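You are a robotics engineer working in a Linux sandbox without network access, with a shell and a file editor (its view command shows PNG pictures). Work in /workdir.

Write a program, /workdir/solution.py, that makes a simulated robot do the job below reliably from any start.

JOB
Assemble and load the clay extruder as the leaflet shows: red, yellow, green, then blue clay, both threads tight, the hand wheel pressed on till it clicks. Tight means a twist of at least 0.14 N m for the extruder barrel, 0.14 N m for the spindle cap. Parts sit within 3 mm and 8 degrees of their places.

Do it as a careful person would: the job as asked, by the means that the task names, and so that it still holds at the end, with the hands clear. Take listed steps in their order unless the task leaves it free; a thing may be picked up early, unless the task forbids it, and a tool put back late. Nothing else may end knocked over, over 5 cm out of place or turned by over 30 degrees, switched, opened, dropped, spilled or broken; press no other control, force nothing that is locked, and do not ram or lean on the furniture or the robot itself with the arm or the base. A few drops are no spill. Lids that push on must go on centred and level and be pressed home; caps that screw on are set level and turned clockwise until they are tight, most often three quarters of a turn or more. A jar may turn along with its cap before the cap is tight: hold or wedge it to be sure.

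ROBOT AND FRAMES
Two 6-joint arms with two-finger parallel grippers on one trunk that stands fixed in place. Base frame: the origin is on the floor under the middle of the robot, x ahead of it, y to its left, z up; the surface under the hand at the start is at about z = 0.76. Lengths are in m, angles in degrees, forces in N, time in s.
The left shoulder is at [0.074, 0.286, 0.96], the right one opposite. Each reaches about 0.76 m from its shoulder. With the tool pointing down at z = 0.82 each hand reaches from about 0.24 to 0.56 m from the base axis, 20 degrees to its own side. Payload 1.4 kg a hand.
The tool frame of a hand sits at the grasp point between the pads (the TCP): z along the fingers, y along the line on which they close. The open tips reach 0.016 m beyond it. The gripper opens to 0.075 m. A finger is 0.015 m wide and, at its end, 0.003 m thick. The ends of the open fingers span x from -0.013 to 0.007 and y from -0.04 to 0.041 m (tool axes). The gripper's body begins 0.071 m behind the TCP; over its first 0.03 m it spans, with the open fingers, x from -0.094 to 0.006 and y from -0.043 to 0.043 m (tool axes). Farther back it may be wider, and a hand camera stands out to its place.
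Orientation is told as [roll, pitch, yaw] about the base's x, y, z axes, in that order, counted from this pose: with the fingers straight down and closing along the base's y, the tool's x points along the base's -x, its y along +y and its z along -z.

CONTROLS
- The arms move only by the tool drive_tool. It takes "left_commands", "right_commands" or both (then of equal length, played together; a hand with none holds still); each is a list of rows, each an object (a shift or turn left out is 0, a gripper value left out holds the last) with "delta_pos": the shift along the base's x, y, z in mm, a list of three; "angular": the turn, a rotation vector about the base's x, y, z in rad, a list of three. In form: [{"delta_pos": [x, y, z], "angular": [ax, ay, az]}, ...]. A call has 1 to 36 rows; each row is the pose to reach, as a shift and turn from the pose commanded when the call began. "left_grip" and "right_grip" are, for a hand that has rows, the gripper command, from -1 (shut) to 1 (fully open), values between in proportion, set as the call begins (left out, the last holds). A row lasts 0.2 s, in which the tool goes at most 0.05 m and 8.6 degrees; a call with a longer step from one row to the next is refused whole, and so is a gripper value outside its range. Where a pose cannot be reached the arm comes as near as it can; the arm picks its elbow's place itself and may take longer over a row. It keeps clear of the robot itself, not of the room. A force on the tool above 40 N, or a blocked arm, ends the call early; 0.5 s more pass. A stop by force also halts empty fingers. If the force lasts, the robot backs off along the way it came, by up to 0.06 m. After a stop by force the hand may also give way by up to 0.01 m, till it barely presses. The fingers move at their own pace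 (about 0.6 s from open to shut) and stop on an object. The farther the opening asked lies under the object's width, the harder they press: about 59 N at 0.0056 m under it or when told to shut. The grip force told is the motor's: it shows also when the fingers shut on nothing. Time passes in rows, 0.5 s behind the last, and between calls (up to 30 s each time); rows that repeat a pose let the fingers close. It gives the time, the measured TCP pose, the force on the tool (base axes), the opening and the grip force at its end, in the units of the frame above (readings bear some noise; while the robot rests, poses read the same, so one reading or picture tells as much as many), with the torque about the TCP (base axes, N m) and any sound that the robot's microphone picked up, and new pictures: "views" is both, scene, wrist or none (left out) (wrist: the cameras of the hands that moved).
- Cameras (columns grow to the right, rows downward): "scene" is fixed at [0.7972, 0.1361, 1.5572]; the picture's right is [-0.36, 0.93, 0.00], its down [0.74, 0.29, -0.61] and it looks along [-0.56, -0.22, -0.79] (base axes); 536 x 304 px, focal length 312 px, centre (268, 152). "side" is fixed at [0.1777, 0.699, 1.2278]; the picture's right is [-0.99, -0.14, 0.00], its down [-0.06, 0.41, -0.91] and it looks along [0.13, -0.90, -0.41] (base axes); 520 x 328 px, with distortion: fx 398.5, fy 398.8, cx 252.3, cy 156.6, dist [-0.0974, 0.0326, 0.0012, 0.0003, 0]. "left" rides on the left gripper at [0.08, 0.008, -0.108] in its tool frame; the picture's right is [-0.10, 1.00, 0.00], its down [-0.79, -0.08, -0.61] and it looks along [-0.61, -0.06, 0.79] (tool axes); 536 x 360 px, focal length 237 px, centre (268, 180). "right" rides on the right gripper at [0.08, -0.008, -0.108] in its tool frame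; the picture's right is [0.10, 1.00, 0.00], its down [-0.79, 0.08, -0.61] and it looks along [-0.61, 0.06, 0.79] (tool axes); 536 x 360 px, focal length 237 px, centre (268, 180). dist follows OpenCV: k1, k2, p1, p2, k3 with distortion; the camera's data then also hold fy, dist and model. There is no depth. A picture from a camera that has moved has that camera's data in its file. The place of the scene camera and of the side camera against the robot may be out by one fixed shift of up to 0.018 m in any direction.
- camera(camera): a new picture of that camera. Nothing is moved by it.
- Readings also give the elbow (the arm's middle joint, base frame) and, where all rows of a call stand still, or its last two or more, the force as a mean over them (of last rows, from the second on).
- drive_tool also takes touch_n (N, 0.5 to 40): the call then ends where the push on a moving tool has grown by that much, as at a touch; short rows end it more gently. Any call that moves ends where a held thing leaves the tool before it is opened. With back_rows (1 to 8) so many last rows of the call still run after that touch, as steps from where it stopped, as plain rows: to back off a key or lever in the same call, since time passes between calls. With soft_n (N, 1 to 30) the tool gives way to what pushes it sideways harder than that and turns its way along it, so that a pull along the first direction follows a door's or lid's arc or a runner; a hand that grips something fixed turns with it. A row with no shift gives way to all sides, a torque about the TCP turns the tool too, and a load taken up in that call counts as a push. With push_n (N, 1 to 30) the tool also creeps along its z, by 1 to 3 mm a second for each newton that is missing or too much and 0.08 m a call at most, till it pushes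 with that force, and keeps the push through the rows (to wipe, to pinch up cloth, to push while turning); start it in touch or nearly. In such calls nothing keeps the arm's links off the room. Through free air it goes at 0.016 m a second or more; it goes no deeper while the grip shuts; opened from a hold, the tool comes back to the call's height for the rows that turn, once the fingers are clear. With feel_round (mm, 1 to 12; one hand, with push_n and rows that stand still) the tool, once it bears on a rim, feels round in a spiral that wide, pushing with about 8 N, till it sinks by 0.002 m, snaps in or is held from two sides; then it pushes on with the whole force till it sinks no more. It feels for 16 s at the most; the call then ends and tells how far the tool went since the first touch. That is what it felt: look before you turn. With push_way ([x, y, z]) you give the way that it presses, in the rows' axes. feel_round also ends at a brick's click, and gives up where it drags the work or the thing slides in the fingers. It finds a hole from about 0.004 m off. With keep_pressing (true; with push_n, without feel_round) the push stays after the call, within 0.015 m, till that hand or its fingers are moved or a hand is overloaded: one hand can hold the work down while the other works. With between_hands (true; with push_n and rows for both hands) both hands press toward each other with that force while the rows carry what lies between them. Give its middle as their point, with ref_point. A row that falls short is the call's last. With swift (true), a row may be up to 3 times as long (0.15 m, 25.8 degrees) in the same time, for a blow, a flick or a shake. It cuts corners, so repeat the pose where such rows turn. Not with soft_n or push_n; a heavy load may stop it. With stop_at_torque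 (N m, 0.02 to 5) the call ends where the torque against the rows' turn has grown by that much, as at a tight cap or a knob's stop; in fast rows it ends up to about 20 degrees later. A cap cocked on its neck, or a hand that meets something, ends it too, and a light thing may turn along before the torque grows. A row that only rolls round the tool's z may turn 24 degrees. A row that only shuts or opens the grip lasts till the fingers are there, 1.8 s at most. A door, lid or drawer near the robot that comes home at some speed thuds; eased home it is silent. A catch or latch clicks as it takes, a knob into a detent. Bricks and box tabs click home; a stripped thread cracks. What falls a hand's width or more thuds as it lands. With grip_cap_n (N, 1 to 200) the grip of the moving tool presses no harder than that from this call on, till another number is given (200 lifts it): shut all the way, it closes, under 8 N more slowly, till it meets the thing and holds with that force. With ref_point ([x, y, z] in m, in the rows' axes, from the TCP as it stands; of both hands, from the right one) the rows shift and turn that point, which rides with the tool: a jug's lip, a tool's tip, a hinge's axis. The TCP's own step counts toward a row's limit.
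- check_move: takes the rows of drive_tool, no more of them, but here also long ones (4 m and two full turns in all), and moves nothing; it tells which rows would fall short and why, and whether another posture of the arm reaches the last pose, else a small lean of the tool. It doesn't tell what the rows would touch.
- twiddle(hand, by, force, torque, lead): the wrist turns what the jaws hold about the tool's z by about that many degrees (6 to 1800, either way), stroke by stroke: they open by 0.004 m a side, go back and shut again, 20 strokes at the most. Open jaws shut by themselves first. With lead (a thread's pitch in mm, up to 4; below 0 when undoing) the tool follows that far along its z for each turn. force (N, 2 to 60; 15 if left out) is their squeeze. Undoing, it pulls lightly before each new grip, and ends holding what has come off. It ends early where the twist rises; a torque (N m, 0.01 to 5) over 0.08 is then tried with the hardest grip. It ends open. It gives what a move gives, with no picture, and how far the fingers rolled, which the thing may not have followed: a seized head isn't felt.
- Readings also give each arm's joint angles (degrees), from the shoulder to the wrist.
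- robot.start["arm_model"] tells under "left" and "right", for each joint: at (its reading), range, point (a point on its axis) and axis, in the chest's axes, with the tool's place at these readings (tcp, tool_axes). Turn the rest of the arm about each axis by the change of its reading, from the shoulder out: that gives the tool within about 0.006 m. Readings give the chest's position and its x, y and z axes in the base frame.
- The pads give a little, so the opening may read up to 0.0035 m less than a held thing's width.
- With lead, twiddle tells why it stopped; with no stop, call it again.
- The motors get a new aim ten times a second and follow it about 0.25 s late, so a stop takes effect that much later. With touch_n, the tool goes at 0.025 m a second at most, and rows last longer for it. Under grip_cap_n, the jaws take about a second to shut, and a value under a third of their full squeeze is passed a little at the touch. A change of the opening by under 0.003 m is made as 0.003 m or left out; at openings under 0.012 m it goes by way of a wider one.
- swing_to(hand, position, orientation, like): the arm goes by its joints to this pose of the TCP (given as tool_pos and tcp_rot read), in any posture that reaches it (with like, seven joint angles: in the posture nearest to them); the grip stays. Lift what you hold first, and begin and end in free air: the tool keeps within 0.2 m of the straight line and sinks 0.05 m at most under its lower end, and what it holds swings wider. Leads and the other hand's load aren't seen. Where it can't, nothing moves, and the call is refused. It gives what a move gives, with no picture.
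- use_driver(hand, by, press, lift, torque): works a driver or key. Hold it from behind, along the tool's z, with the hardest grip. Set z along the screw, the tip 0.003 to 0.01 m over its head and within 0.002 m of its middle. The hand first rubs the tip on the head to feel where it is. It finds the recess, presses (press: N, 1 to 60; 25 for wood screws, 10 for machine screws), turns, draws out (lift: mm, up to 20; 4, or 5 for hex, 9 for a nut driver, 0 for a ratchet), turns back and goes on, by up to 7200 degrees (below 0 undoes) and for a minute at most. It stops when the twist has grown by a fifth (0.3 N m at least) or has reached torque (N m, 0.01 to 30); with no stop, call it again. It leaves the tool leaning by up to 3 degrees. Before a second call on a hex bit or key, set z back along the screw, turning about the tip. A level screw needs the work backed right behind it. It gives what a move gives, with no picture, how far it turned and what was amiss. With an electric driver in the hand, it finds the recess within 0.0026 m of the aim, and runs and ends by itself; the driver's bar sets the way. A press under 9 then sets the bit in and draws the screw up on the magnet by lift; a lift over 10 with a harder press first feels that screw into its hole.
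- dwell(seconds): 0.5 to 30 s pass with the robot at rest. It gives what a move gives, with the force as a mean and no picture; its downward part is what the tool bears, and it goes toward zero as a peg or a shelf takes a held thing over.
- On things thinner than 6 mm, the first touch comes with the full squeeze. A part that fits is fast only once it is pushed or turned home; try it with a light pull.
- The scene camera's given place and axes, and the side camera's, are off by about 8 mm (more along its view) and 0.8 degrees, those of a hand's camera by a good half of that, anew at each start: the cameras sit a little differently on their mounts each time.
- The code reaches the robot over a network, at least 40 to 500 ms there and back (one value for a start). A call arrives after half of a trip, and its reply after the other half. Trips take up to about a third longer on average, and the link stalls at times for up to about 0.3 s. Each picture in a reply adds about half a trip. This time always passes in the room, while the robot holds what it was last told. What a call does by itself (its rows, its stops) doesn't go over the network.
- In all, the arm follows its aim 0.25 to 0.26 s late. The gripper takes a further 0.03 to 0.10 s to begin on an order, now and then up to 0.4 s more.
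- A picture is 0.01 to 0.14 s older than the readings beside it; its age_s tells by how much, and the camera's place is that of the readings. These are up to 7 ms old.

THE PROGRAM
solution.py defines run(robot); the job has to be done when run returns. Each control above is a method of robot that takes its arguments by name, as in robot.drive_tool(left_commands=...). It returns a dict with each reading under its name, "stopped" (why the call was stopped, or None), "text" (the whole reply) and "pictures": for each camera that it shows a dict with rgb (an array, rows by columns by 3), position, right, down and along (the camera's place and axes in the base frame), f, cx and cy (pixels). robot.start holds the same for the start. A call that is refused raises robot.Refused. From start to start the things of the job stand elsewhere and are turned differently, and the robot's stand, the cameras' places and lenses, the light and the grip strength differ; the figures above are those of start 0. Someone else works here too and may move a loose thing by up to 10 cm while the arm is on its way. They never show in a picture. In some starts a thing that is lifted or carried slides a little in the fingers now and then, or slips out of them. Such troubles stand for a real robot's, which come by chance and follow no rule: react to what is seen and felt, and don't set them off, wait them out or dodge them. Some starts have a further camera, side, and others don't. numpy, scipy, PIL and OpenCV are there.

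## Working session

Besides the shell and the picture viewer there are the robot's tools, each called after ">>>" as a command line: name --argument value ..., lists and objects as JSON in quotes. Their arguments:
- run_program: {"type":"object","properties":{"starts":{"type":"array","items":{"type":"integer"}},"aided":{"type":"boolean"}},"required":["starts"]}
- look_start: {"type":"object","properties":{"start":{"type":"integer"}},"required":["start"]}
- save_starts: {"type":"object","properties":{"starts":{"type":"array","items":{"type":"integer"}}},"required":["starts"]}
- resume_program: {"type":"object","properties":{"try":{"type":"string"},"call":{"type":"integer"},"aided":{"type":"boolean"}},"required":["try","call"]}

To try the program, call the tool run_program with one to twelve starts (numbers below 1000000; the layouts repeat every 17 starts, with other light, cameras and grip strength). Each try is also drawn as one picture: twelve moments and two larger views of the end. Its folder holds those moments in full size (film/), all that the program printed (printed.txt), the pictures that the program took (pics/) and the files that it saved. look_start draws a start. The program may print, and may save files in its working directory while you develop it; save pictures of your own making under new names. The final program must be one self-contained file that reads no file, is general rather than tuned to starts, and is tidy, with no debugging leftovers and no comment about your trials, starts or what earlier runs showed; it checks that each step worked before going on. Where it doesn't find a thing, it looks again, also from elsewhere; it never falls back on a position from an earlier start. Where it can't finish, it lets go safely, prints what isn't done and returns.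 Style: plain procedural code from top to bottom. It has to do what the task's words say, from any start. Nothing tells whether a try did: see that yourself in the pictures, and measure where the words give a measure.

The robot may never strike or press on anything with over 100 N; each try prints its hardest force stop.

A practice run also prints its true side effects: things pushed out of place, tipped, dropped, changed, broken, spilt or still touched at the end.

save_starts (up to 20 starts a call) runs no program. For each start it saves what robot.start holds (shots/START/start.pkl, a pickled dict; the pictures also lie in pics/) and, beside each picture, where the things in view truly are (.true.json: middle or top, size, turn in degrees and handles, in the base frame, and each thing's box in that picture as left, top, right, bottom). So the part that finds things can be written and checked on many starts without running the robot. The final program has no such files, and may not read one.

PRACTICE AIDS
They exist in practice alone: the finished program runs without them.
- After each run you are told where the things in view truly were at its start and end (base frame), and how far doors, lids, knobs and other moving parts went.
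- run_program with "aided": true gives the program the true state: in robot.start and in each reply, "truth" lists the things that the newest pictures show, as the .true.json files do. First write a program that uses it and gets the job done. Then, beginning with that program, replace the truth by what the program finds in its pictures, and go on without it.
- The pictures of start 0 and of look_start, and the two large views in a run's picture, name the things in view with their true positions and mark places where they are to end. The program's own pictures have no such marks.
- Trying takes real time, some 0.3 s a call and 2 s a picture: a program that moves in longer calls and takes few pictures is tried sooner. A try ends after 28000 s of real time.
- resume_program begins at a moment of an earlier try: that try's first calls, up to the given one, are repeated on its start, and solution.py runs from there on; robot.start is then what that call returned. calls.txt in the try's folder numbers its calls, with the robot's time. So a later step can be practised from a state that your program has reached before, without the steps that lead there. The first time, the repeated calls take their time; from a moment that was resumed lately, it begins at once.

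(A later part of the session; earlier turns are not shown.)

```bash
cd /workdir && cat src/f_hold.py exp/common.py exp/full.py dev.py looks.py
```

```text
# ---------------------------------------------------------------- choosing a grip

COLOURS = ("red", "yellow", "green", "blue")
PLUG_PAD, DEEP_PAD = np.array([0.75, 0, 10]) * MM, np.array([-1, 0, 4]) * MM
TIP_CORNERS = np.array([(x, y, 15.3) for x in (-4.5, 6) for y in (-1, 1)]) * MM


def new_parts(job):
    """The parts in the leaflet's order. In mm: the width in the fingers, the length to leave bare below the fingertips,
    the least height of the pads, the depth in the seat unforced and at home. Then the squeeze in N, the tilt at rest,
    and the least merit of a true find."""
    kinds = [("die", DIE, (22, 4.2, 5.5, 5, 5.5), 25, 0, 0.2), ("barrel", BARREL, (28, 58, 58, 8, 14), 40, 95, 0.12),
             *[(colour, PELLET, (19, 7.5, 9, 8, 88 - 18 * i), 6, 0, 0.28) for i, colour in enumerate(COLOURS)],
             ("piston", PISTON, (20, 5.5, 7, 8, 16), 20, 0, 0.115), ("cap", CAP, (40, -6, 9, 6, 12), 45, 107, 0.14),
             ("wheel", WHEEL, (44, 8, 18, 8, 10), 55, 0, 0.15)]
    job.parts = []
    for name, shape, lengths, squeeze, tilt, least_merit in kinds:
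        part = new_thing(job, name, shape, pose())
        part.width, part.bare, part.waist, part.entry, part.home = np.array(lengths) * MM
        part.squeeze, part.rest_tilt, part.least_merit = squeeze, tilt * DEG, least_merit
        part.plug, part.screws = among(shape, (DIE, PELLET, PISTON)), name in ("barrel", "cap")
        part.pad, part.turned = DEEP_PAD if part.screws else PLUG_PAD, 0.0
        job.parts.append(part)
        setattr(job, name, part)


def grip_in_part(part, rolls, leans):
    """Tool poses in the part's frame whose fingertips leave its lower end bare."""
    rotations = tool_rotation(rolls, leans)
    height = np.maximum(part.bare + ((TIP_CORNERS - part.pad) @ -rotations[..., 2, :, None]).max(-2), part.waist)
    return pose((height - part.shape.half) * EZ - rotations @ part.pad, rotations)


def seat_of(job, part):
    """The pose of the mouth, boss or tip that the part's lower end goes onto, as far as it is known by now."""
    boss = world_pose(job.stand) @ pose(EZ * BOSS_TOP)
    barrel = world_pose(job.barrel) if job.barrel.state == "fitted" else boss @ pose(EZ * (BARREL.half - job.barrel.home))
    mouth = barrel @ pose(EZ * BARREL.half)
    cap = world_pose(job.cap) if job.cap.state == "fitted" else mouth @ pose(EZ * (CAP.half - job.cap.home))
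    return {"die": boss, "barrel": boss, "wheel": cap @ pose(EZ * CAP.half)}.get(part.name, mouth)


def postures_over(job, arm, part, grip, bottom, headings):
    """Joints that hold the part upright over this point at each heading, and how good each posture is."""
    turns = turn(np.multiply.outer(headings - bearing(grip[:3, 2] - grip[:3, 0]), EZ))
    q, room = joints_for(arm, pose(bottom + EZ * part.shape.half, turns) @ grip)
    return q, np.where(room > 3 * DEG, np.minimum(room / (20 * DEG), 1) - 0.25 * abs(q[:, 4]) - 0.1 * abs(q[:, 5]), -9)


def seat_merit(job, arm, part, grip):
    """The best heading at which this grip can bring the part to its seat, and how good that is (below 0: it cannot)."""
    seat = seat_of(job, part)[:3, 3]
    headings = bearing(seat - arm.base) + np.arange(-50, 51, 10) * DEG
    q, merit = postures_over(job, arm, part, grip, seat + EZ * 0.025, headings)
    if part.screws:
        merit = np.minimum(merit, postures_over(job, arm, part, grip, seat, headings - 45 * DEG)[1] + 0.3)
    q = postures_over(job, arm, part, grip, seat - EZ * 0.01, headings)[0]
    fitted = [job.stand] + [other for other in job.parts if other.state == "fitted"]
    gap = clearance(job, arm, q, hand_balls(part.width + 0.02), fitted, [other_arm(job, arm), part])
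    merit = np.where(gap > 0.008, merit - 20 * np.maximum(0.02 - gap, 0), -9)
    return headings[merit.argmax()], merit.max()


def seat_merits(job, part):
    """For each arm and each lean of the tool against the part's axis, how well it serves at the seat."""
    return {(arm.name, lean): seat_merit(job, arm, part, grip_in_part(part, 0.0, lean * DEG))[1] - abs(lean - 25) / 100
            for arm in job.arms for lean in range(0, 100, 5)}


def wide_enough(part):
    return min(part.width + 0.022, OPEN)


def tool_merits(job, arm, part, tools):
    """How good each tool pose is for taking the part from the bench or leaving it there (-9: not at all)."""
    merits = np.full(len(tools), -9.0)
    likely = np.flatnonzero((abs(tools[:, 2, 1]) < 0.2) & (tools[:, 2, 2] < -0.5) & (tools[:, 2, 0] < 0.6))
    likely = likely[slack(ideal_joints(arm, tools[likely])) > -4 * DEG] if len(likely) else likely
    if len(likely):
        q, room = joints_for(arm, tools[likely])
        room = np.minimum(room, joints_for(arm, shifted(tools[likely], EZ * 0.05))[1])
        gap = clearance(job, arm, q, hand_balls(wide_enough(part)), [job.board], [part, other_arm(job, arm)])
        tips = (TIP_CORNERS + np.sign(TIP_CORNERS) * EY * wide_enough(part) / 2) @ tools[likely, :3, :3].transpose(0, 2, 1)
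        over_floor = height_over_floor(job, tips + tools[likely, None, :3, 3]).min(1)
        merit = (np.minimum(room / (20 * DEG), 1) + 50 * np.minimum(gap, 0.02) - 3 * abs(tools[likely, 2, 1])
                 - 0.2 * abs(q[:, 4]) - 0.1 * abs(q[:, 5]))
        merits[likely] = np.where((room > 3 * DEG) & (gap > 0.004) & (over_floor > 1.5 * MM), merit, -9)
    return merits


def possible_grips(job, part):
    """For each arm and lean, the best grip that it can take on the part where it lies."""
    grips = []
    rolls, leans = np.meshgrid(np.arange(0, 360, 5), np.arange(-175, 180, 5))
    in_part = grip_in_part(part, rolls.ravel() * DEG, leans.ravel() * DEG)
    for flip in (np.eye(4), pose(rotation=np.diag([1.0, -1, -1])))[:1 + part.plug]:
        for arm in job.arms:
            merits = tool_merits(job, arm, part, world_pose(part) @ flip @ in_part).reshape(rolls.shape)
            grips += [Bag(arm=arm, flip=flip, lean=lean, merit=row.max(), in_part=options[row.argmax()])
                      for lean, row, options in zip(leans[:, 0], merits, in_part.reshape(*rolls.shape, 4, 4)) if row.max() > -3]
    return grips


def rest_pose(shape, floor, yaw, tilt):
    """Poses of a shape that rests on these points of the floor, its axis tilted toward the heading yaw."""
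    height = (np.vstack(shape.outlines)[:, :2] @ [np.sin(tilt), -np.cos(tilt)]).max()
    return pose(floor + height * EZ, turn(np.multiply.outer(yaw, EZ)) @ turn(tilt * EY))


def resting_places(job, part):
    """Free places on the board for the part, and how well it could go on from each to its seat."""
    spots = apply(job.board.pose, [(x, y, 0) for x in (-0.1, -0.06, -0.02, 0.02, 0.06) for y in np.arange(-0.24, 0.25, 0.04)])
    poses = rest_pose(part.shape, spots[:, None], np.arange(0, 360, 15) * DEG, part.rest_tilt)
    centres = poses[..., None, :3, 3] + part.shape.balls[:, 2:3] * poses[..., None, :3, 2]
    room = np.min([distance_to_thing(thing, centres) - part.shape.balls[:, 3] for thing in present(job, [part])], 0).min(-1)
    merits = np.full(room.shape, -9.0)
    free = room > 0.015
    for (hand, lean), at_seat in part.seat_merits.items():
        if at_seat > -3 and lean % 10 == 0:
            tools = poses[free] @ grip_in_part(part, 0.0, lean * DEG)
            merits[free] = np.maximum(merits[free], at_seat + tool_merits(job, job.arms[HANDS.index(hand)], part, tools))
    if part.rest_tilt == 0:
        merits[:] = merits.max(1, keepdims=True)
    merits = np.maximum(merits, -2)
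    merits = (merits + np.roll(merits, 1, 1) + np.roll(merits, -1, 1)) / 3 + 20 * np.minimum(room, 0.05)
    return poses[free], merits[free]


def squared_up(grip):
    """The same grip on a round part, told with the fingers closing along the part's y and pointing to its +x."""
    angle = bearing(grip[:3, 1]) - np.pi / 2
    return pose(rotation=turn(-EZ * (angle + np.pi * (grip[:3, 2] @ heading(angle) < 0)))) @ grip


def best_rest(job, arm, part, grip, places):
    """The best of the resting places that this grip reaches, as (tool pose, merit)."""
    tools = places[0] @ squared_up(grip)
    merits = tool_merits(job, arm, part, tools) + 1.5 * places[1] - 2 * norm(tools[:, :3, 3] - place_of(part))
    return tools[merits.argmax()], merits.max()


def choose_grip(job, part):
    """A grip that takes the part straight to its seat if there is one, else one that can lay it down better."""
    part.seat_merits = seat_merits(job, part)
    grips = possible_grips(job, part)
    if not grips:
        raise Trouble("neither hand can get at the %s" % part.name)
    merits = [grip.merit + part.seat_merits.get((grip.arm.name, grip.lean), -9) for grip in grips]
    if max(merits) < 0.3:
        places = resting_places(job, part)
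        merits = [max(direct + 3.5, grip.merit + best_rest(job, grip.arm, part, grip.in_part, places)[1] - 3)
                  for grip, direct in zip(grips, merits)]
    return grips[int(np.argmax(merits))]


# ---------------------------------------------------------------- taking hold

def tool_for(part, grip):
    return world_pose(part) @ grip.flip @ grip.in_part


def nudge_onto(job, arm, miss, tolerance):
    """Pulse the fine joints until miss() gives a (point, shift, way) whose shift is small enough."""
    for _ in range(7):
        point, shift, way = miss()
        if norm(shift[:2]) < tolerance:
            return True
        nudge(job, arm, point, level(shift), way)
    return False


def pick(job, part, grip):
    """Come down round the part, close on it and lift it."""
    arm = grip.arm

    def miss():
        pad = apply(tool_pose(arm), part.pad)
        return pad, apply(tool_for(part, grip), part.pad) - pad, EZ

    travel(job, arm, joints_for(arm, shifted(tool_for(part, grip), EZ * 0.055))[0], opening=wide_enough(part), grip_cap_n=200)
    if not shows(look(job, arm, [part]), part):
        raise Trouble("the %s is not where it was" % part.name)
    for attempt in range(6):
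        slide(job, arm, shifted(tool_for(part, grip), EZ * 0.0), 0.012)
        if attempt == 0:
            look(job, arm, [part])
        if norm(miss()[1][:2]) < 7 * MM:
            nudge_onto(job, arm, miss, 1.5 * MM)
        shift = miss()[1]
        if norm(shift[:2]) < 2.5 * MM and abs(shift[2]) < (0.35 * part.bare if part.plug else 4 * MM):
            break
        slide(job, arm, shifted(tool_for(part, grip), EZ * 0.025), 0.015)
    note("pick", part.name, attempt, shift / MM)
    if norm(shift) > 5 * MM:
        raise Trouble("the fingers would not come round the %s" % part.name)
    close_on(job, arm, part, part.squeeze)
    take_in_hand(job, arm, part, grip.flip)
    slide(job, arm, shifted(tool_pose(arm), EZ * 0.06), 0.02)


def close_on(job, arm, part, squeeze):
    """Shut the fingers till they rest, and check that it is on the part."""
    for rows in (6, 3, 3, 3):
        if set_grip(job, arm, 0, squeeze, rows)[arm.name + "_grasp_force"] > 0.5 * min(squeeze, 20) or arm.opening < 0.01:
            break
    note("closed", part.name, arm.opening / MM, job.reading[arm.name + "_grasp_force"], rows)
    if not -4.5 * MM < arm.opening - part.width < 2.5 * MM:
        raise Trouble("the fingers closed to %.0f mm, not on the %s" % (arm.opening / MM, part.name))


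def take_in_hand(job, arm, part, flip):
    """The closing fingers centre the part between them and turn it parallel to them."""
    tool = tool_pose(arm)
    held = inverse(tool) @ world_pose(part) @ flip
    held = pose(held[:3, 3] * [1, 0, 1], turn(least_turn(held[:3, 2], held[:3, 2] * [1, 0, 1])) @ held[:3, :3])
    put(job, part, "held", arm, tool @ held, np.array([1.5, 0.3, 1.5]) * MM, np.array([0.7, 3, 0.7]) * DEG, tool[:3, :3])
    arm.held = part


def set_down(job, arm, part):
    """Lay the held part on a free place of the board from which it can be taken better."""
    tool, merit = best_rest(job, arm, part, inverse(part.pose), resting_places(job, part))
    if merit < -5:
        raise Trouble("there is no place to lay the %s down" % part.name)
    travel(job, arm, joints_for(arm, shifted(tool, EZ * 0.05))[0])
    slide(job, arm, shifted(tool, EZ * 0.008), 0.015)
    slide(job, arm, shifted(tool, EZ * -0.002), 0.005, free=False)
    let_go(job, arm)
    slide(job, arm, shifted(tool_pose(arm), EZ * 0.06), 0.02)


def let_go(job, arm):
    part, arm.held = arm.held, None
    put(job, part, "loose", job.board, world_pose(part), 4 * MM, 5 * DEG)
    set_grip(job, arm, wide_enough(part), rows=3)


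def fetch(job, part):
    """Get the part into a hand that can take it to its seat, laying it down on the way if need be."""
    for _ in range(4):
        if part.state != "held":
            locate(job, part)
            grip = choose_grip(job, part)
            note("grip", part.name, grip.arm.name, grip.lean, grip.merit, part.seat_merits.get((grip.arm.name, grip.lean), -9))
            pick(job, part, grip)
        if seat_merit(job, part.parent, part, inverse(part.pose))[1] > -3:
            return
        set_down(job, part.parent, part)
    raise Trouble("no grip on the %s reaches its seat" % part.name)


# ---------------------------------------------------------------- bringing a part to its seat


def lower_end(part):
    return apply(world_pose(part), -EZ * part.shape.half)


def landing(job, arm, part, height):
    """The joints and the part's pose if the shoulder alone lowered the part's end to this height."""
    q = arm.q
    for _ in range(3):
        end = apply(tool_pose(arm, q) @ part.pose, -EZ * part.shape.half)
        q = q + SHOULDER * (height - end[2]) / jacobian(arm, end, q)[2, 1]
    return q, tool_pose(arm, q) @ part.pose


def lower_to(job, arm, part, height, speed=0.006, **options):
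    return follow(job, arm, joint_line(arm.q, landing(job, arm, part, height)[0]), speed, **options)


def measure_load(job, arm, part):
    """See with both hands' cameras how the part sits in the fingers, where it may have slid."""
    tool = tool_pose(arm)
    doubt(job, part, np.array([1.5, 0.4, 1.5]) * MM, np.array([0.3, 3, 0.3]) * DEG, tool[:3, :3], apply(tool, part.pad))
    views = [look(job, one, [part]) for one in (other_arm(job, arm), arm)]
    if not any(shows(view, part) for view in views):
        raise Trouble("the %s does not show in the fingers" % part.name)
    if not any(shows(view, job.stand) for view in views):
        raise Trouble("the stand is not where it was")


def align(job, arm, part, tolerance):
    """Bring the held part just over its seat, such that a dip of the shoulder sets it in."""
    def miss():
        seat = seat_of(job, part)[:3, 3]
        end, way = apply(landing(job, arm, part, seat[2])[1], -EZ * part.shape.half), jacobian(arm, lower_end(part))[:3, 1]
        return lower_end(part), seat - end, way

    def approach():
        seat, grip = seat_of(job, part)[:3, 3], inverse(part.pose)
        facing_at_seat, merit = seat_merit(job, arm, part, grip)
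        if merit < -3:
            raise Trouble("the %s cannot reach its seat as it is held" % part.name)
        q = postures_over(job, arm, part, grip, seat, np.array([facing_at_seat]))[0][0]
        return q - SHOULDER * 0.035 / norm(level(seat - arm.base))

    if norm(lower_end(part) - seat_of(job, part)[:3, 3]) > 0.025:
        travel(job, arm, approach())
    watch_from_side(job, arm, seat_of(job, part)[:3, 3])
    for _ in range(12):
        measure_load(job, arm, part)
        seat = seat_of(job, part)[:3, 3]
        gap, off = lower_end(part)[2] - seat[2], norm(miss()[1])
        tilt = angle_between(landing(job, arm, part, seat[2])[1][:3, 2], EZ)
        note("align", part.name, gap / MM, miss()[1] / MM, tilt / DEG)
        if gap < 0.014 and off < tolerance and tilt < 3 * DEG:
            return
        if gap < 0.004:
            lower_to(job, arm, part, seat[2] + 0.012, 0.012, free=False)
        if off > 7 * MM or tilt > 3 * DEG:
            goal = approach()
            follow(job, arm, joint_line(arm.q, goal + np.array([0, -3, 2, -3, 0, 0]) * DEG), 0.02)
            follow(job, arm, joint_line(arm.q, goal), 0.012)
        elif gap >= 0.014:
            lower_to(job, arm, part, seat[2] + 0.009, 0.012)
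        if norm(miss()[1]) < 7 * MM:
            nudge_onto(job, arm, miss, 0.6 * tolerance)
    raise Trouble("the %s would not line up with its seat" % part.name)


def note(*words):
    print(*[np.round(w, 2) if not isinstance(w, str) else w for w in words])
import pickle, time, json, glob, os, traceback
np.set_printoptions(precision=4,suppress=True,linewidth=170)
_print=print
def print(*a,**k):
    k.pop('file',None)
    with open('debug.txt','a') as f: _print(*a,file=f,**k)
class Rec:
    def __init__(s,robot,n0=0):
        s.robot=robot;s.Refused=robot.Refused;s.start=robot.start;s.log=[];s.truth={};s.n0=n0;s.t=0
    def __getattr__(s,name):
        def call(**k):
            r=getattr(s.robot,name)(**k)
            e={kk:v for kk,v in r.items() if kk not in('text','pictures')}
            s.log.append(dict(call=name,args=k,r=e,n=s.n0+len(s.log)+1));s.t=r.get('time_s',s.t)
            if r.get('stopped'): print('  STOP',name,r['stopped'])
            for kk in r:
                if 'out of reach' in kk: print('  REACH',len(s.log)+s.n0,r[kk])
            ex=[l for l in r['text'].split('\n') if l and not l.startswith(('left','right','chest','time_s'))]
            if ex and name!='camera': print('  TEXT',ex)
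            if r.get('truth'): s.truth=r['truth']
            return r
        return call
    def count(s): return s.n0+len(s.log)
def checkpoint(job,tag=''):
    n=job.robot.count();print('== checkpoint',n,tag,'t=%.0f'%job.robot.t)
    pickle.dump({k:([] if k=='views' and not tag.startswith('survey') else v) for k,v in vars(job).items() if k!='robot'},open('ck_%d.pkl'%n,'wb'))
def relink(job):
    for t in job.things:
        t.shape=dict(die=DIE,barrel=BARREL,piston=PISTON,cap=CAP,wheel=WHEEL,stand=STAND,mat=MAT,**{c:PELLET for c in COLOURS}).get(t.name)
def resume(robot,run,n):
    job=Bag(**pickle.load(open(glob.glob('/workdir/runs/%s_*/ck_%d.pkl'%(run,n))[0],'rb')));job.robot=Rec(robot,n);relink(job);refresh(job);return job
def finish(job):
    pickle.dump(job.robot.log,open('log.pkl','wb'))
def true_things(S):
    out={}
    for f in sorted(glob.glob('/workdir/shots/%d/pics/*.true.json'%(S%17))):
        for t in json.load(open(f))['things']: out[(t['name'],tuple(t['centre']))]=t
    return list(out.values())
def truth_of(job,word): return [(t['centre'],t.get('tilt'),t.get('yaw')) for t in job.robot.truth if word in t['name']]
def ax(yaw,tilt): return heading(yaw*DEG)*np.sin(tilt*DEG)+EZ*np.cos(tilt*DEG)
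_look=look
def look(job,arm,parts=(),view=None,least=SEEN):
    c=None;t=time.process_time()
    view=take_view(job,arm) if view is None else view
    n=job.robot.count();c0=view.camera;before=[world_pose(p) for p in parts]
    pickle.dump(({k:v for k,v in vars(job).items() if k not in('robot','views')},view.rgb.astype(np.uint8),view.f,arm.name,[p.name for p in parts]),open('look_%d.pkl'%n,'wb'))
    v=_look(job,arm,parts,view,least)
    print('  look',n,arm.name,{k:round(float(x),2) for k,x in v.support.items()},(twist_between(c0,v.camera)/[MM,MM,MM,DEG,DEG,DEG]).round(1),[((place_of(p)-b[:3,3])/MM).round(1) for p,b in zip(parts,before)],'%.1fs'%(time.process_time()-t))
    im=cv2.resize(v.rgb.astype(np.uint8),None,fx=2,fy=2,interpolation=cv2.INTER_CUBIC)
    for th in scenery(job)+list(parts):
        for u in project(v,seen_edges(job,v,th,world_pose(th),v.camera)[:,:3]): cv2.circle(im,(int(u[0]*2+1),int(u[1]*2+1)),1,(255,0,255),-1)
    cv2.imwrite('look_%d.jpg'%n,im[::-1,::-1,::-1]);return v
def exp_job(robot,S,poses):
    T=true_things(S);st=[t for t in T if t['name']=='extruder stand'][0]
    job=Bag(robot=Rec(robot),random=np.random.default_rng(0),cov=np.zeros((0,0)),things=[])
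    job.arms=[new_arm(job,robot.start,h) for h in HANDS]
    job.board=new_thing(job,'mat',MAT,pose([st['centre'][0]-.05,st['centre'][1],BOARD_TOP]))
    job.stand=new_thing(job,'stand',STAND,pose([*st['centre'][:2],BOARD_TOP]));job.stand.state='loose'
    new_parts(job)
    for name,m in poses.items():
        put(job,getattr(job,name),'loose',None,m,np.array([4,4,.3])*MM,np.array([1,1,8])*DEG)
    for arm in job.arms:
        v=new_view(job,arm,robot.start['pictures'][arm.name]);accept(job,v,search(job,v,new_fit(job,v,[arm]),(5,3,2)))
    return job
def calibrate(job,arm,N=4):
    Q=viewpoints(job,arm,place_of(job.stand)+[0,0,.02],.2,.33);Q=Q[(tool_pose(arm,Q)@arm.camera.pose)[:,2,3]>.93];Q=Q[tool_pose(arm,Q)[:,2,3]>.9]
    done=[]
    for i in range(N):
        q=Q[np.argmax(np.min([norm((Q-d)*[2,1,1,1,1,.5]) for d in done],0))] if done else Q[np.argmin(abs(Q[:,4:]).sum(1))]
        done.append(q);travel(job,arm,q);print('err',((arm.q-q)/DEG).round(1));look(job,arm)
    travel(job,arm,rest_joints(arm))
POSES10=dict(die=pose([.332,-.037,.7745]),red=pose([.436,-.088,.778]),yellow=pose([.342,.085,.778]),green=pose([.303,.038,.778]),blue=pose([.335,.146,.778]),
  piston=pose([.362,.293,.776]),wheel=pose([.351,-.278,.782]),barrel=along_axis([.416,.244,.788],ax(88,95)),cap=along_axis([.512,-.156,.783],ax(75,107)))
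def show(job,arm,tag):
    r=job.reading;print(tag,'q',(arm.q/DEG).round(1),'F',r.get(arm.name+'_mean force',r[arm.name+'_force']),'T',r[arm.name+'_ft_torque'],'w',arm.opening,'tcp',place_of(arm),'hd',round(bearing(tool_pose(arm)[:3,2]-tool_pose(arm)[:3,0])/DEG,1))

def refresh(job):
    j=Bag(cov=np.zeros((0,0)),things=[]);new_parts(j)
    for a,b in zip(job.parts,j.parts):
        for k,v in vars(b).items():
            if k not in('pose','parent','slots','state') and (not hasattr(a,k) or k in('width','squeeze','bare','waist','pad','entry')): setattr(a,k,v)
def oops(): print(traceback.format_exc());_print(traceback.format_exc()[-400:])
_run,_persist,_mount,_new_job=run,persist,mount,new_job
JOB=[]
def new_job(robot):
    JOB.append(_new_job(robot));return JOB[0]
def mount(job,part):
    checkpoint(job,'mount '+part.name+' '+part.state)
    try: return _mount(job,part)
    except Trouble as e:
        print('!! TROUBLE',job.robot.count(),'t=%.0f'%job.robot.t,part.name,e,[f.name for f in traceback.extract_tb(e.__traceback__)][2:]);raise
def run(robot):
    r=Rec(robot)
    try: _run(r)
    except Exception: oops()
    finish(JOB[0]);print('== end t=%.0f cpu=%.0f'%(r.t,time.process_time()))
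import glob
for f in sorted(glob.glob('/workdir/src/[a-x]_*.py')): exec(compile(open(f).read(),f,'exec'))
import pickle,time,sys
np.set_printoptions(precision=4,suppress=True,linewidth=170)
def draw(im,uv,col,sc=1):
    for u in uv:
        if abs(u).max()<5000: cv2.circle(im,(int((u[0]+.5)*sc),int((u[1]+.5)*sc)),1,col,-1)
def up(view,sc=1): return cv2.resize(view.rgb.astype(np.uint8),None,fx=sc,fy=sc,interpolation=cv2.INTER_CUBIC)
def sheet(ims,cols,name='v/a.png'):
    H=max(i.shape[0] for i in ims);W=max(i.shape[1] for i in ims)
    ims=[np.pad(i,((0,H-i.shape[0]),(0,W-i.shape[1]),(0,0))) for i in ims]
    while len(ims)%cols: ims.append(ims[0]*0)
    cv2.imwrite(name,np.vstack([np.hstack(ims[i:i+cols]) for i in range(0,len(ims),cols)])[:,:,::-1])
def crop(im,u,r):
    p=np.pad(im,((r,r),(r,r),(0,0)));x=int(np.clip(u[0],0,im.shape[1]));y=int(np.clip(u[1],0,im.shape[0]));return p[y:y+2*r,x:x+2*r].copy()
def blank_job(st):
    job=Bag(random=np.random.default_rng(0),cov=np.zeros((0,0)),things=[]);job.arms=[new_arm(job,st,h) for h in HANDS];return job
def start(S): return pickle.load(open('/workdir/shots/%d/start.pkl'%S,'rb'))
def relink(job):
    for t in job.things:
        t.shape=dict(die=DIE,barrel=BARREL,piston=PISTON,cap=CAP,wheel=WHEEL,stand=STAND,mat=MAT,**{c:PELLET for c in COLOURS}).get(t.name)
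def rundir(run): return glob.glob('/workdir/runs/%s_start%s'%(tuple(run.split(':')) if ':' in run else (run,'*')))[0]
def view_of(job,arm,rgb,f):
    c=frames(arm,arm.q,False)[6]@arm.mount
    return new_view(job,arm,dict(rgb=rgb,f=f,cx=268,cy=180,position=c[:3,3],right=c[:3,0],down=c[:3,1],along=c[:3,2]))
def load_look(run,n):
    d,rgb,f,hand,names=pickle.load(open(rundir(run)+'/look_%d.pkl'%n,'rb'));job=Bag(**d);relink(job);arm=job.arms[HANDS.index(hand)]
    return job,arm,view_of(job,arm,rgb,f),[getattr(job,x) for x in names]
def load_ck(run,n):
    job=Bag(**pickle.load(open(rundir(run)+'/ck_%d.pkl'%n,'rb')));relink(job);return job
def load_log(run): return pickle.load(open(rundir(run)+'/log.pkl','rb'))
import sys,cv2,glob,numpy as np
d=glob.glob('runs/%s_*'%sys.argv[1].split(':')[0]) if ':' not in sys.argv[1] else glob.glob('runs/%s_start%s'%tuple(sys.argv[1].split(':')))
sc=float(sys.argv[2]);cols=int(sys.argv[3]);ims=[]
for n in sys.argv[4:]:
    n,*c=n.split(',');im=cv2.imread('%s/look_%s.jpg'%(d[0],n))
    if c: x0,y0,x1,y1=map(int,c);im=im[y0:y1,x0:x1]
    im=cv2.resize(im,None,fx=sc,fy=sc,interpolation=cv2.INTER_AREA if sc<1 else cv2.INTER_CUBIC);cv2.putText(im,n,(4,16),0,.55,(0,255,255),1);ims.append(im)
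H=max(i.shape[0] for i in ims);W=max(i.shape[1] for i in ims);ims=[np.pad(i,((0,H-i.shape[0]),(0,W-i.shape[1]),(0,0))) for i in ims]
while len(ims)%cols: ims.append(ims[0]*0)
cv2.imwrite('v/a.png',np.vstack([np.hstack(ims[i:i+cols]) for i in range(0,len(ims),cols)]))
```

```bash
cd /workdir && cat src/d_see.py src/e_survey.py
```

```text
# ---------------------------------------------------------------- pictures

TO_FEATURES = np.array([[0.3, 0.55, 0.15], [2.0, -2.0, 0], [0, -2.0, 2.0]], np.float32)
CHANNELS = {"mat": (0.15, 1, 1), "red": (0.3, 1, 1), "yellow": (0.3, 1, 1), "green": (0.3, 1, 1), "blue": (0.3, 1, 1),
            "die": (0.5, 1, 1)}
PIXEL_NOISE, PIXEL_BIAS = 1.0, np.array([0.2, 0.2, 0.6])
NEAR, FAR = (4, 3, 2, 2), (9, 7, 5, 4, 3, 2, 2)


def new_view(job, arm, picture):
    """A hand camera's picture as brightness and two colour differences, with the camera's likely pose."""
    note_joints(job, arm, ideal_joints(arm, camera_pose(picture) @ inverse(arm.mount)), 0.3 * DEG)
    rgb = np.asarray(picture["rgb"], np.float32)
    view = Bag(arm=arm, rgb=rgb, image=cv2.GaussianBlur(rgb, (0, 0), 0.6) @ TO_FEATURES.T, f=picture["f"],
               centre=np.array([picture["cx"], picture["cy"]]), camera=world_pose(arm.camera))
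    mask = np.zeros(rgb.shape[:2], np.uint8)
    fingers = FINGER_PIECES + EY * arm.opening / 2
    palm = [(x, y, z) for x in (-0.094, 0.007) for y in (-0.05, 0.05) for z in (-0.062, -0.09)]
    for corners in [*fingers, *(fingers * [1, -1, 1]), palm]:
        pixels = project(view, corners, arm.camera.pose)
        cv2.fillConvexPoly(mask, cv2.convexHull(np.round(pixels).astype(np.int32)), 1)
    view.free = cv2.dilate(mask, np.ones((7, 7), np.uint8)) == 0
    return view


def take_view(job, arm):
    return new_view(job, arm, job.robot.camera(camera=arm.name)["pictures"][arm.name])


def project(view, points, camera=None):
    local = apply(inverse(view.camera if camera is None else camera), points)
    return local[..., :2] / np.maximum(local[..., 2:], 1e-3) * view.f + view.centre


def ray(view, pixels):
    pixels = (np.asarray(pixels, float) - view.centre) / view.f
    return unit(np.concatenate([pixels, np.ones(pixels.shape[:-1] + (1,))], -1) @ view.camera[:3, :3].T)


def on_level(view, pixels, z):
    rays = ray(view, pixels)
    return view.camera[:3, 3] + rays * (z - view.camera[2, 3]) / np.minimum(rays[..., 2:], -1e-3)


def in_frame(view, pixels, border=4):
    return ((pixels > border) & (pixels < np.array(view.free.shape[::-1]) - border - 1)).all(-1)


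def sight_share(job, eye, points, skip=(), margin=1.5 * MM):
    """How much of the way from the eye to each point is not barred by the robot and the known things."""
    shares = free_share(SHELF, eye, points, margin)
    for thing in present(job, skip) + [arm for arm in job.arms if not among(arm, skip)]:
        back = inverse(world_pose(thing))
        solids = hand_solids(thing.opening) if is_arm(thing) else thing.shape.solids
        shares = np.minimum(shares, free_share(solids, apply(back, eye), apply(back, points), margin))
    return shares


def hidden(job, eye, points, skip=(), margin=1.5 * MM):
    return sight_share(job, eye, points, skip, margin) < 1


def shape_edges(thing, matrix, eye):
    """The edges that the thing would show to the eye if it stood alone at this pose."""
    eye = apply(inverse(matrix), eye)
    if is_arm(thing):
        return placed(matrix, finger_edges(thing.opening))
    if thing.shape is MAT:
        return placed(matrix, square_edge(*MAT_HALF, 0, 70))
    edges = stand_edges(eye) if thing.shape is STAND else np.vstack([turned_edges(o, eye) for o in thing.shape.outlines])
    return placed(matrix, edges[free_share(thing.shape.solids, eye, edges[:, :3], -0.6 * MM) == 1])


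def edge_pixels(view, edges, camera):
    """Where edges lie in the picture, and their normals there."""
    pixels = project(view, edges[:, :3], camera)
    tangents = unit(project(view, edges[:, :3] + 1e-4 * edges[:, 3:], camera) - pixels)
    return pixels, tangents[:, ::-1] * [1, -1]


def find_edges(view, pixels, normals, reach, channels):
    """For each pixel, how far along its normal the likeliest edge lies, and how strong that is."""
    if not len(pixels):
        return np.zeros(0), np.zeros(0)
    steps = np.arange(-reach - 1, reach + 1.1, 0.5)
    profile = 0
    for aside in (-1, 0, 1):
        grid = (pixels + aside * normals[:, ::-1] * [1, -1])[:, None] + steps[:, None] * normals[:, None]
        profile = profile + cv2.remap(view.image, grid.astype(np.float32), None, cv2.INTER_LINEAR,
                                      borderMode=cv2.BORDER_REPLICATE) / 3
    slope = norm((profile[:, 2:] - profile[:, :-2]) * channels)
    peaks = (slope[:, 1:-1] >= slope[:, :-2]) & (slope[:, 1:-1] > slope[:, 2:])
    merit = peaks * np.sqrt(slope[:, 1:-1]) * np.exp(-0.5 * (steps[2:-2] / (0.7 * reach)) ** 2)
    best, rows = merit.argmax(1) + 1, np.arange(len(pixels))
    a, b, c = slope[rows, best - 1], slope[rows, best], slope[rows, best + 1]
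    offsets = steps[best + 1] + 0.5 * np.clip(0.5 * (a - c) / np.minimum(a - 2 * b + c, -1e-6), -1, 1)
    return offsets, b * (merit.max(1) > 0)


def seen_edges(job, view, thing, matrix, camera):
    edges = shape_edges(thing, matrix, camera[:3, 3])
    edges = edges[in_frame(view, project(view, edges[:, :3], camera))]
    hand, back = [view.arm, view.arm.held], world_pose(thing) @ inverse(matrix)
    covered = hidden(job, apply(back, camera[:3, 3]), apply(back, edges[:, :3]), [thing] + hand)
    others = [one for one in job.things + job.arms if one is thing or not among(one, hand)]
    return edges[~covered & ~hidden(job, view.camera[:3, 3], apply(view.camera @ inverse(camera), edges[:, :3]), others)]


def match_edges(view, edges, camera, reach, channels):
    """Match edges to the picture. A shift d of point i moves it pull[i] @ d pixels toward its match;
    all matches may share a small bias in place and size."""
    pixels, normals = edge_pixels(view, edges, camera)
    depth = (edges[:, :3] - camera[:3, 3]) @ camera[:3, 2]
    offsets, strength = find_edges(view, pixels, normals, reach, channels)
    pull = np.c_[normals * view.f, -(normals * (pixels - view.centre)).sum(1)] / depth[:, None] @ camera[:3, :3].T
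    weights = np.clip((strength - 1.5) / 6, 0, 1)
    hits = (weights * np.exp(-0.5 * (offsets / 0.8) ** 2)).sum()
    spread = pixels - pixels.sum(0) / max(len(pixels), 1)
    swell = (normals * spread).sum(1) / np.sqrt((spread ** 2).sum() / max(len(pixels), 1) + 1)
    return Bag(points=edges[:, :3], pull=pull, offsets=offsets, weights=weights, hits=hits, support=hits / (len(edges) + 3),
               bias=np.c_[normals, swell] * PIXEL_BIAS)


def new_fit(job, view, things):
    """The poses of the camera and the things, and the ways in which they may be off, each scaled to 1."""
    bodies = [view.arm.camera] + list(things)
    poses = [world_pose(body) for body in bodies]
    rows = np.vstack([sensitivity(job, body, matrix[:3, 3]) for body, matrix in zip(bodies, poses)])
    root = np.linalg.cholesky(rows @ job.cov @ rows.T + np.eye(len(rows)) * 1e-10)
    return Bag(things=things, start=poses, root=root, gain=np.linalg.solve(root, rows @ job.cov).T)


def refine(job, view, fit, reaches, guess=None):
    """Move the camera and the things, as far as their doubt allows, till their edges meet the picture's."""
    guess = np.zeros(len(fit.root)) if guess is None else guess
    for reach in (*reaches, None):
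        camera, *poses = [twisted(m, twist) for m, twist in zip(fit.start, (fit.root @ guess).reshape(-1, 6))]
        matches = [match_edges(view, seen_edges(job, view, thing, matrix, camera), camera, reach or 2,
                               CHANNELS.get(thing.name, (1, 1, 1))) for thing, matrix in zip(fit.things, poses)]
        if reach is None:
            hits, count = sum(m.hits for m in matches), sum(len(m.points) for m in matches)
            return Bag(gain=fit.gain, guess=guess, cov=np.linalg.inv(information)[:len(guess), :len(guess)], camera=camera, poses=poses,
                       matches=matches, hits=hits, support=hits / (count + 3))
        rows = np.vstack([np.c_[m.pull, np.cross(m.points - matrix[:3, 3], m.pull)] @ fit.root[6 * i + 6:6 * i + 12]
                          - np.c_[m.pull, np.cross(m.points - camera[:3, 3], m.pull)] @ fit.root[:6]
                          for i, (m, matrix) in enumerate(zip(matches, poses))])
        offsets, weights = np.concatenate([m.offsets for m in matches]), np.concatenate([m.weights for m in matches])
        rows = np.hstack([rows, block_diag(*[m.bias for m in matches])])
        step = np.zeros(rows.shape[1])
        for scale in np.geomspace(max(reach / 2, 0.5), max(reach / 5, 0.5), 5):
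            trust = weights / (1 + ((offsets - rows @ step) / scale) ** 2) ** 1.5 / PIXEL_NOISE ** 2
            information = rows.T @ (rows * trust[:, None]) + np.eye(len(step))
            step = np.linalg.solve(information, rows.T @ (trust * offsets) - np.r_[guess, np.zeros(3 * len(matches))])
        guess = guess + step[:len(guess)]


def accept(job, view, fit):
    correct(job, fit.gain @ fit.guess)
    job.cov = job.cov - fit.gain @ (np.eye(len(fit.cov)) - fit.cov) @ fit.gain.T
    view.camera = world_pose(view.arm.camera)


def edge_maps(view, channels, free=True):
    """How much each pixel looks like an edge, for eight directions of the edge's normal."""
    image = cv2.GaussianBlur(view.image * np.float32(channels), (0, 0), 0.6)
    across, down = (cv2.Sobel(image, cv2.CV_32F, *order, scale=1 / 8) for order in ((1, 0), (0, 1)))
    aa, ad, dd = (across * across).sum(-1), (across * down).sum(-1), (down * down).sum(-1)
    maps = []
    for angle in np.arange(8) * np.pi / 8:
        c, s = float(np.cos(angle)), float(np.sin(angle))
        along = np.sqrt(np.maximum(c * c * aa + 2 * c * s * ad + s * s * dd, 0))
        strength = np.maximum(along - np.sqrt(np.maximum(aa + dd - along * along, 0)) - 1, 0)
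        maps.append(strength / (strength + 4) * (view.free | (not free)))
    return np.array(maps)


def softened(maps, blur):
    """Edge maps that draw from farther off, with clutter damped and a blank border."""
    maps = [cv2.GaussianBlur(layer, (0, 0), blur) - 0.8 * cv2.GaussianBlur(layer, (0, 0), 3 * blur) for layer in maps]
    return np.pad(maps, ((0, 0), (1, 1), (1, 1)))


def edge_merit(maps, pixels, normals):
    bins = np.round(bearing(normals) * 8 / np.pi).astype(int) % 8
    index = np.clip(np.round(pixels).astype(int) + 1, 0, np.array(maps.shape[:0:-1]) - 1)
    return maps[bins, index[..., 1], index[..., 0]].sum(-1)


def search(job, view, fit, blurs):
    """Fit from far off: sift many guesses by their edges, then refine the best few."""
    camera, size = fit.start[0], len(fit.root)
    maps = [edge_maps(view, CHANNELS.get(thing.name, (1, 1, 1)), not is_arm(thing)) for thing in fit.things]
    edges = [shape_edges(thing, matrix, camera[:3, 3]) for thing, matrix in zip(fit.things, fit.start[1:])]
    edges = [rows[in_frame(view, project(view, rows[:, :3], camera), -40)] for rows in edges]
    edges = [rows[::1 + len(rows) // 90] for rows in edges]
    guesses = job.random.normal(size=(3000, size)) * 1.2
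    for stage, blur in enumerate(blurs):
        twists, merit = (guesses @ fit.root.T).reshape(len(guesses), -1, 6), 0
        axes = turn(twists[:, 0, 3:]) @ camera[:3, :3]
        for i, (layers, rows, matrix) in enumerate(zip(maps, edges, fit.start[1:]), 1):
            points = (rows[:, :3] - matrix[:3, 3]) @ turn(-twists[:, i, 3:])
            local = (points + (matrix[:3, 3] + twists[:, i, :3] - camera[:3, 3] - twists[:, 0, :3])[:, None]) @ axes
            pixels = local[..., :2] / np.maximum(local[..., 2:], 1e-3) * view.f + view.centre
            merit = merit + edge_merit(softened(layers, blur), pixels, edge_pixels(view, rows, camera)[1])
        best = guesses[np.argsort(-merit)[:50]]
        guesses = np.repeat(best, 30, 0) + job.random.normal(size=(1500, size)) * 0.35 * 0.67 ** stage
    fits = [refine(job, view, fit, FAR[2:] if blurs[0] > 4 else NEAR, guess) for guess in (*best[:16:4], None)]
    return max(fits, key=lambda one: one.support + 0.002 * (one.hits - 0.5 * one.guess @ one.guess))
# ---------------------------------------------------------------- surveying the bench

def teal_spots(view):
    """The places on the board of the two largest teal patches in the picture."""
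    red, green, blue = view.rgb.transpose(2, 0, 1)
    teal = np.clip((np.minimum(green, blue) - red) / (green + 30), 0, 1) * view.free
    patches = cv2.GaussianBlur(teal, (0, 0), 12) - cv2.GaussianBlur(teal, (0, 0), 30)
    peaks = np.argwhere(patches == cv2.dilate(patches, np.ones((41, 41))))
    spots = on_level(view, peaks[np.argsort(-patches[tuple(peaks.T)]), ::-1], BOARD_TOP + 0.025) - EZ * 0.025
    return spots[norm(spots[:, :2] - [0.45, 0]) < 0.33][:2]


def floor_points(job, step):
    """Points on the board, and on the bench round it, where parts may lie."""
    x, y = np.meshgrid(np.arange(-0.21, 0.18, step), np.arange(-0.45, 0.45, step))
    return apply(job.board.pose, np.c_[x.ravel(), y.ravel(), 0 * x.ravel()])


def overlook(job, arm, points, wanted):
    """Take a high view of the stand and of as many wanted points as can be. Tells how well each point showed."""
    targets = points[job.random.choice(len(points), 12, p=wanted / wanted.sum())]
    options = np.vstack([viewpoints(job, arm, target, 0.24, 0.42, 150) for target in targets])
    tools = tool_pose(arm, options)
    options = options[(tools[:, 2, 3] > BOARD_TOP + 0.15) & ((tools @ arm.camera.pose)[:, 2, 3] > BOARD_TOP + 0.23)]
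    stand = ring_of_points(place_of(job.stand) + EZ * 0.03, 0.06)
    choices = []
    for q in job.random.permutation(options)[:100]:
        rays = (tool_pose(arm, q) @ arm.camera.pose)[:3, 3] - points
        seen = in_sight(job, arm, q, np.vstack([stand, points]), [job.stand])
        sharpness = seen[6:] * np.minimum(0.32 / norm(rays), 1) ** 2 * unit(rays)[:, 2]
        choices.append((sharpness @ wanted * (0.4 + seen[:6].mean()) / (1 + 0.1 * norm(q - arm.q)), q, sharpness))
    if not choices:
        raise Trouble("the %s hand finds no place to look from" % arm.name)
    _, q, sharpness = max(choices, key=lambda choice: choice[0])
    travel(job, arm, q, **({} if arm.held else dict(opening=0.004, grip_cap_n=200)))
    return sharpness


def find_board(job):
    """Find the stand by its colour, then the board and the stand by their edges."""
    for attempt in range(10):
        arm = job.arms[attempt % 2]
        points = floor_points(job, 0.04)
        overlook(job, arm, points, np.exp(-norm(points - place_of(job.stand)) / 0.1))
        view = take_view(job, arm)
        for spot in teal_spots(view):
            put(job, job.board, "loose", None, pose(spot - STAND_ON_BOARD), [0.025, 0.025, 0], [0, 0, 3 * DEG])
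            put(job, job.stand, "loose", job.board, pose(spot), np.array([1, 1, 0]) * (2 + attempt ** 2) * MM, [0, 0, DEG + attempt * DEG])
            fit = search(job, view, new_fit(job, view, scenery(job)), WIDE)
            note("board", arm.name, spot, [m.support for m in fit.matches])
            if min(match.support for match in fit.matches) > SURE:
                doubt(job, job.board, [0.2, 0.2, 0])
                start = new_fit(job, view, scenery(job))
                twists = [twist_between(a, b) for a, b in zip(start.start, [fit.camera] + fit.poses)]
                return accept(job, view, refine(job, view, start, NEAR, np.linalg.solve(start.root, np.concatenate(twists))))
    raise Trouble("the board and the stand are nowhere to be seen")


def find_stand(job):
    """Find the stand anew on the known board."""
    for attempt in range(6):
        arm = job.arms[attempt % 2]
        points = floor_points(job, 0.04)
        overlook(job, arm, points, np.exp(-norm(points - place_of(job.stand)) / 0.1))
        view = look(job, arm, least=SURE)
        if view.good and view.support["stand"] > SURE:
            return
        before = world_pose(job.stand)
        for spot in teal_spots(view):
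            for yaw in np.array([0, 30, -30, 60, -60, 90]) * DEG:
                put(job, job.stand, "loose", job.board, pose(spot, turn(yaw * EZ) @ before[:3, :3]), [0.015, 0.015, 0], [0, 0, 12 * DEG])
                fit = search(job, view, new_fit(job, view, [job.board, job.stand]), WIDE)
                if fit.matches[1].support > SURE:
                    return accept(job, view, fit)
        put(job, job.stand, "loose", job.board, before, [3 * MM, 3 * MM, 0], [0, 0, 3 * DEG])
    raise Trouble("the stand is nowhere to be seen")


def survey(job):
    """Pictures from both hands that show each place on the bench from several sides."""
    points = floor_points(job, 0.03)
    wanted, views = np.ones(len(points)), []
    for arm in job.arms:
        park(job, other_arm(job, arm))
        for _ in range(5):
            sharpness = overlook(job, arm, points, wanted)
            view = look(job, arm, least=SURE)
            if view.good:
                wanted *= 1 - 0.7 * sharpness
                views.append(keep_view(job, view))
    return views


def new_job(robot):
    """Begin with what the fingers in each hand's picture tell of its camera, and a guess at the board."""
    job = Bag(robot=robot, random=np.random.default_rng(0), cov=np.zeros((0, 0)), things=[], views=[], clicked=False,
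              reading=robot.start)
    job.arms = [new_arm(job, robot.start, hand) for hand in HANDS]
    job.board = new_thing(job, "mat", MAT, pose((0.42, 0, BOARD_TOP)))
    job.stand = new_thing(job, "stand", STAND, pose(STAND_ON_BOARD), job.board)
    new_parts(job)
    for arm in job.arms:
        view = new_view(job, arm, robot.start["pictures"][arm.name])
        accept(job, view, search(job, view, new_fit(job, view, [arm]), (4, 3, 2)))
    return job
```

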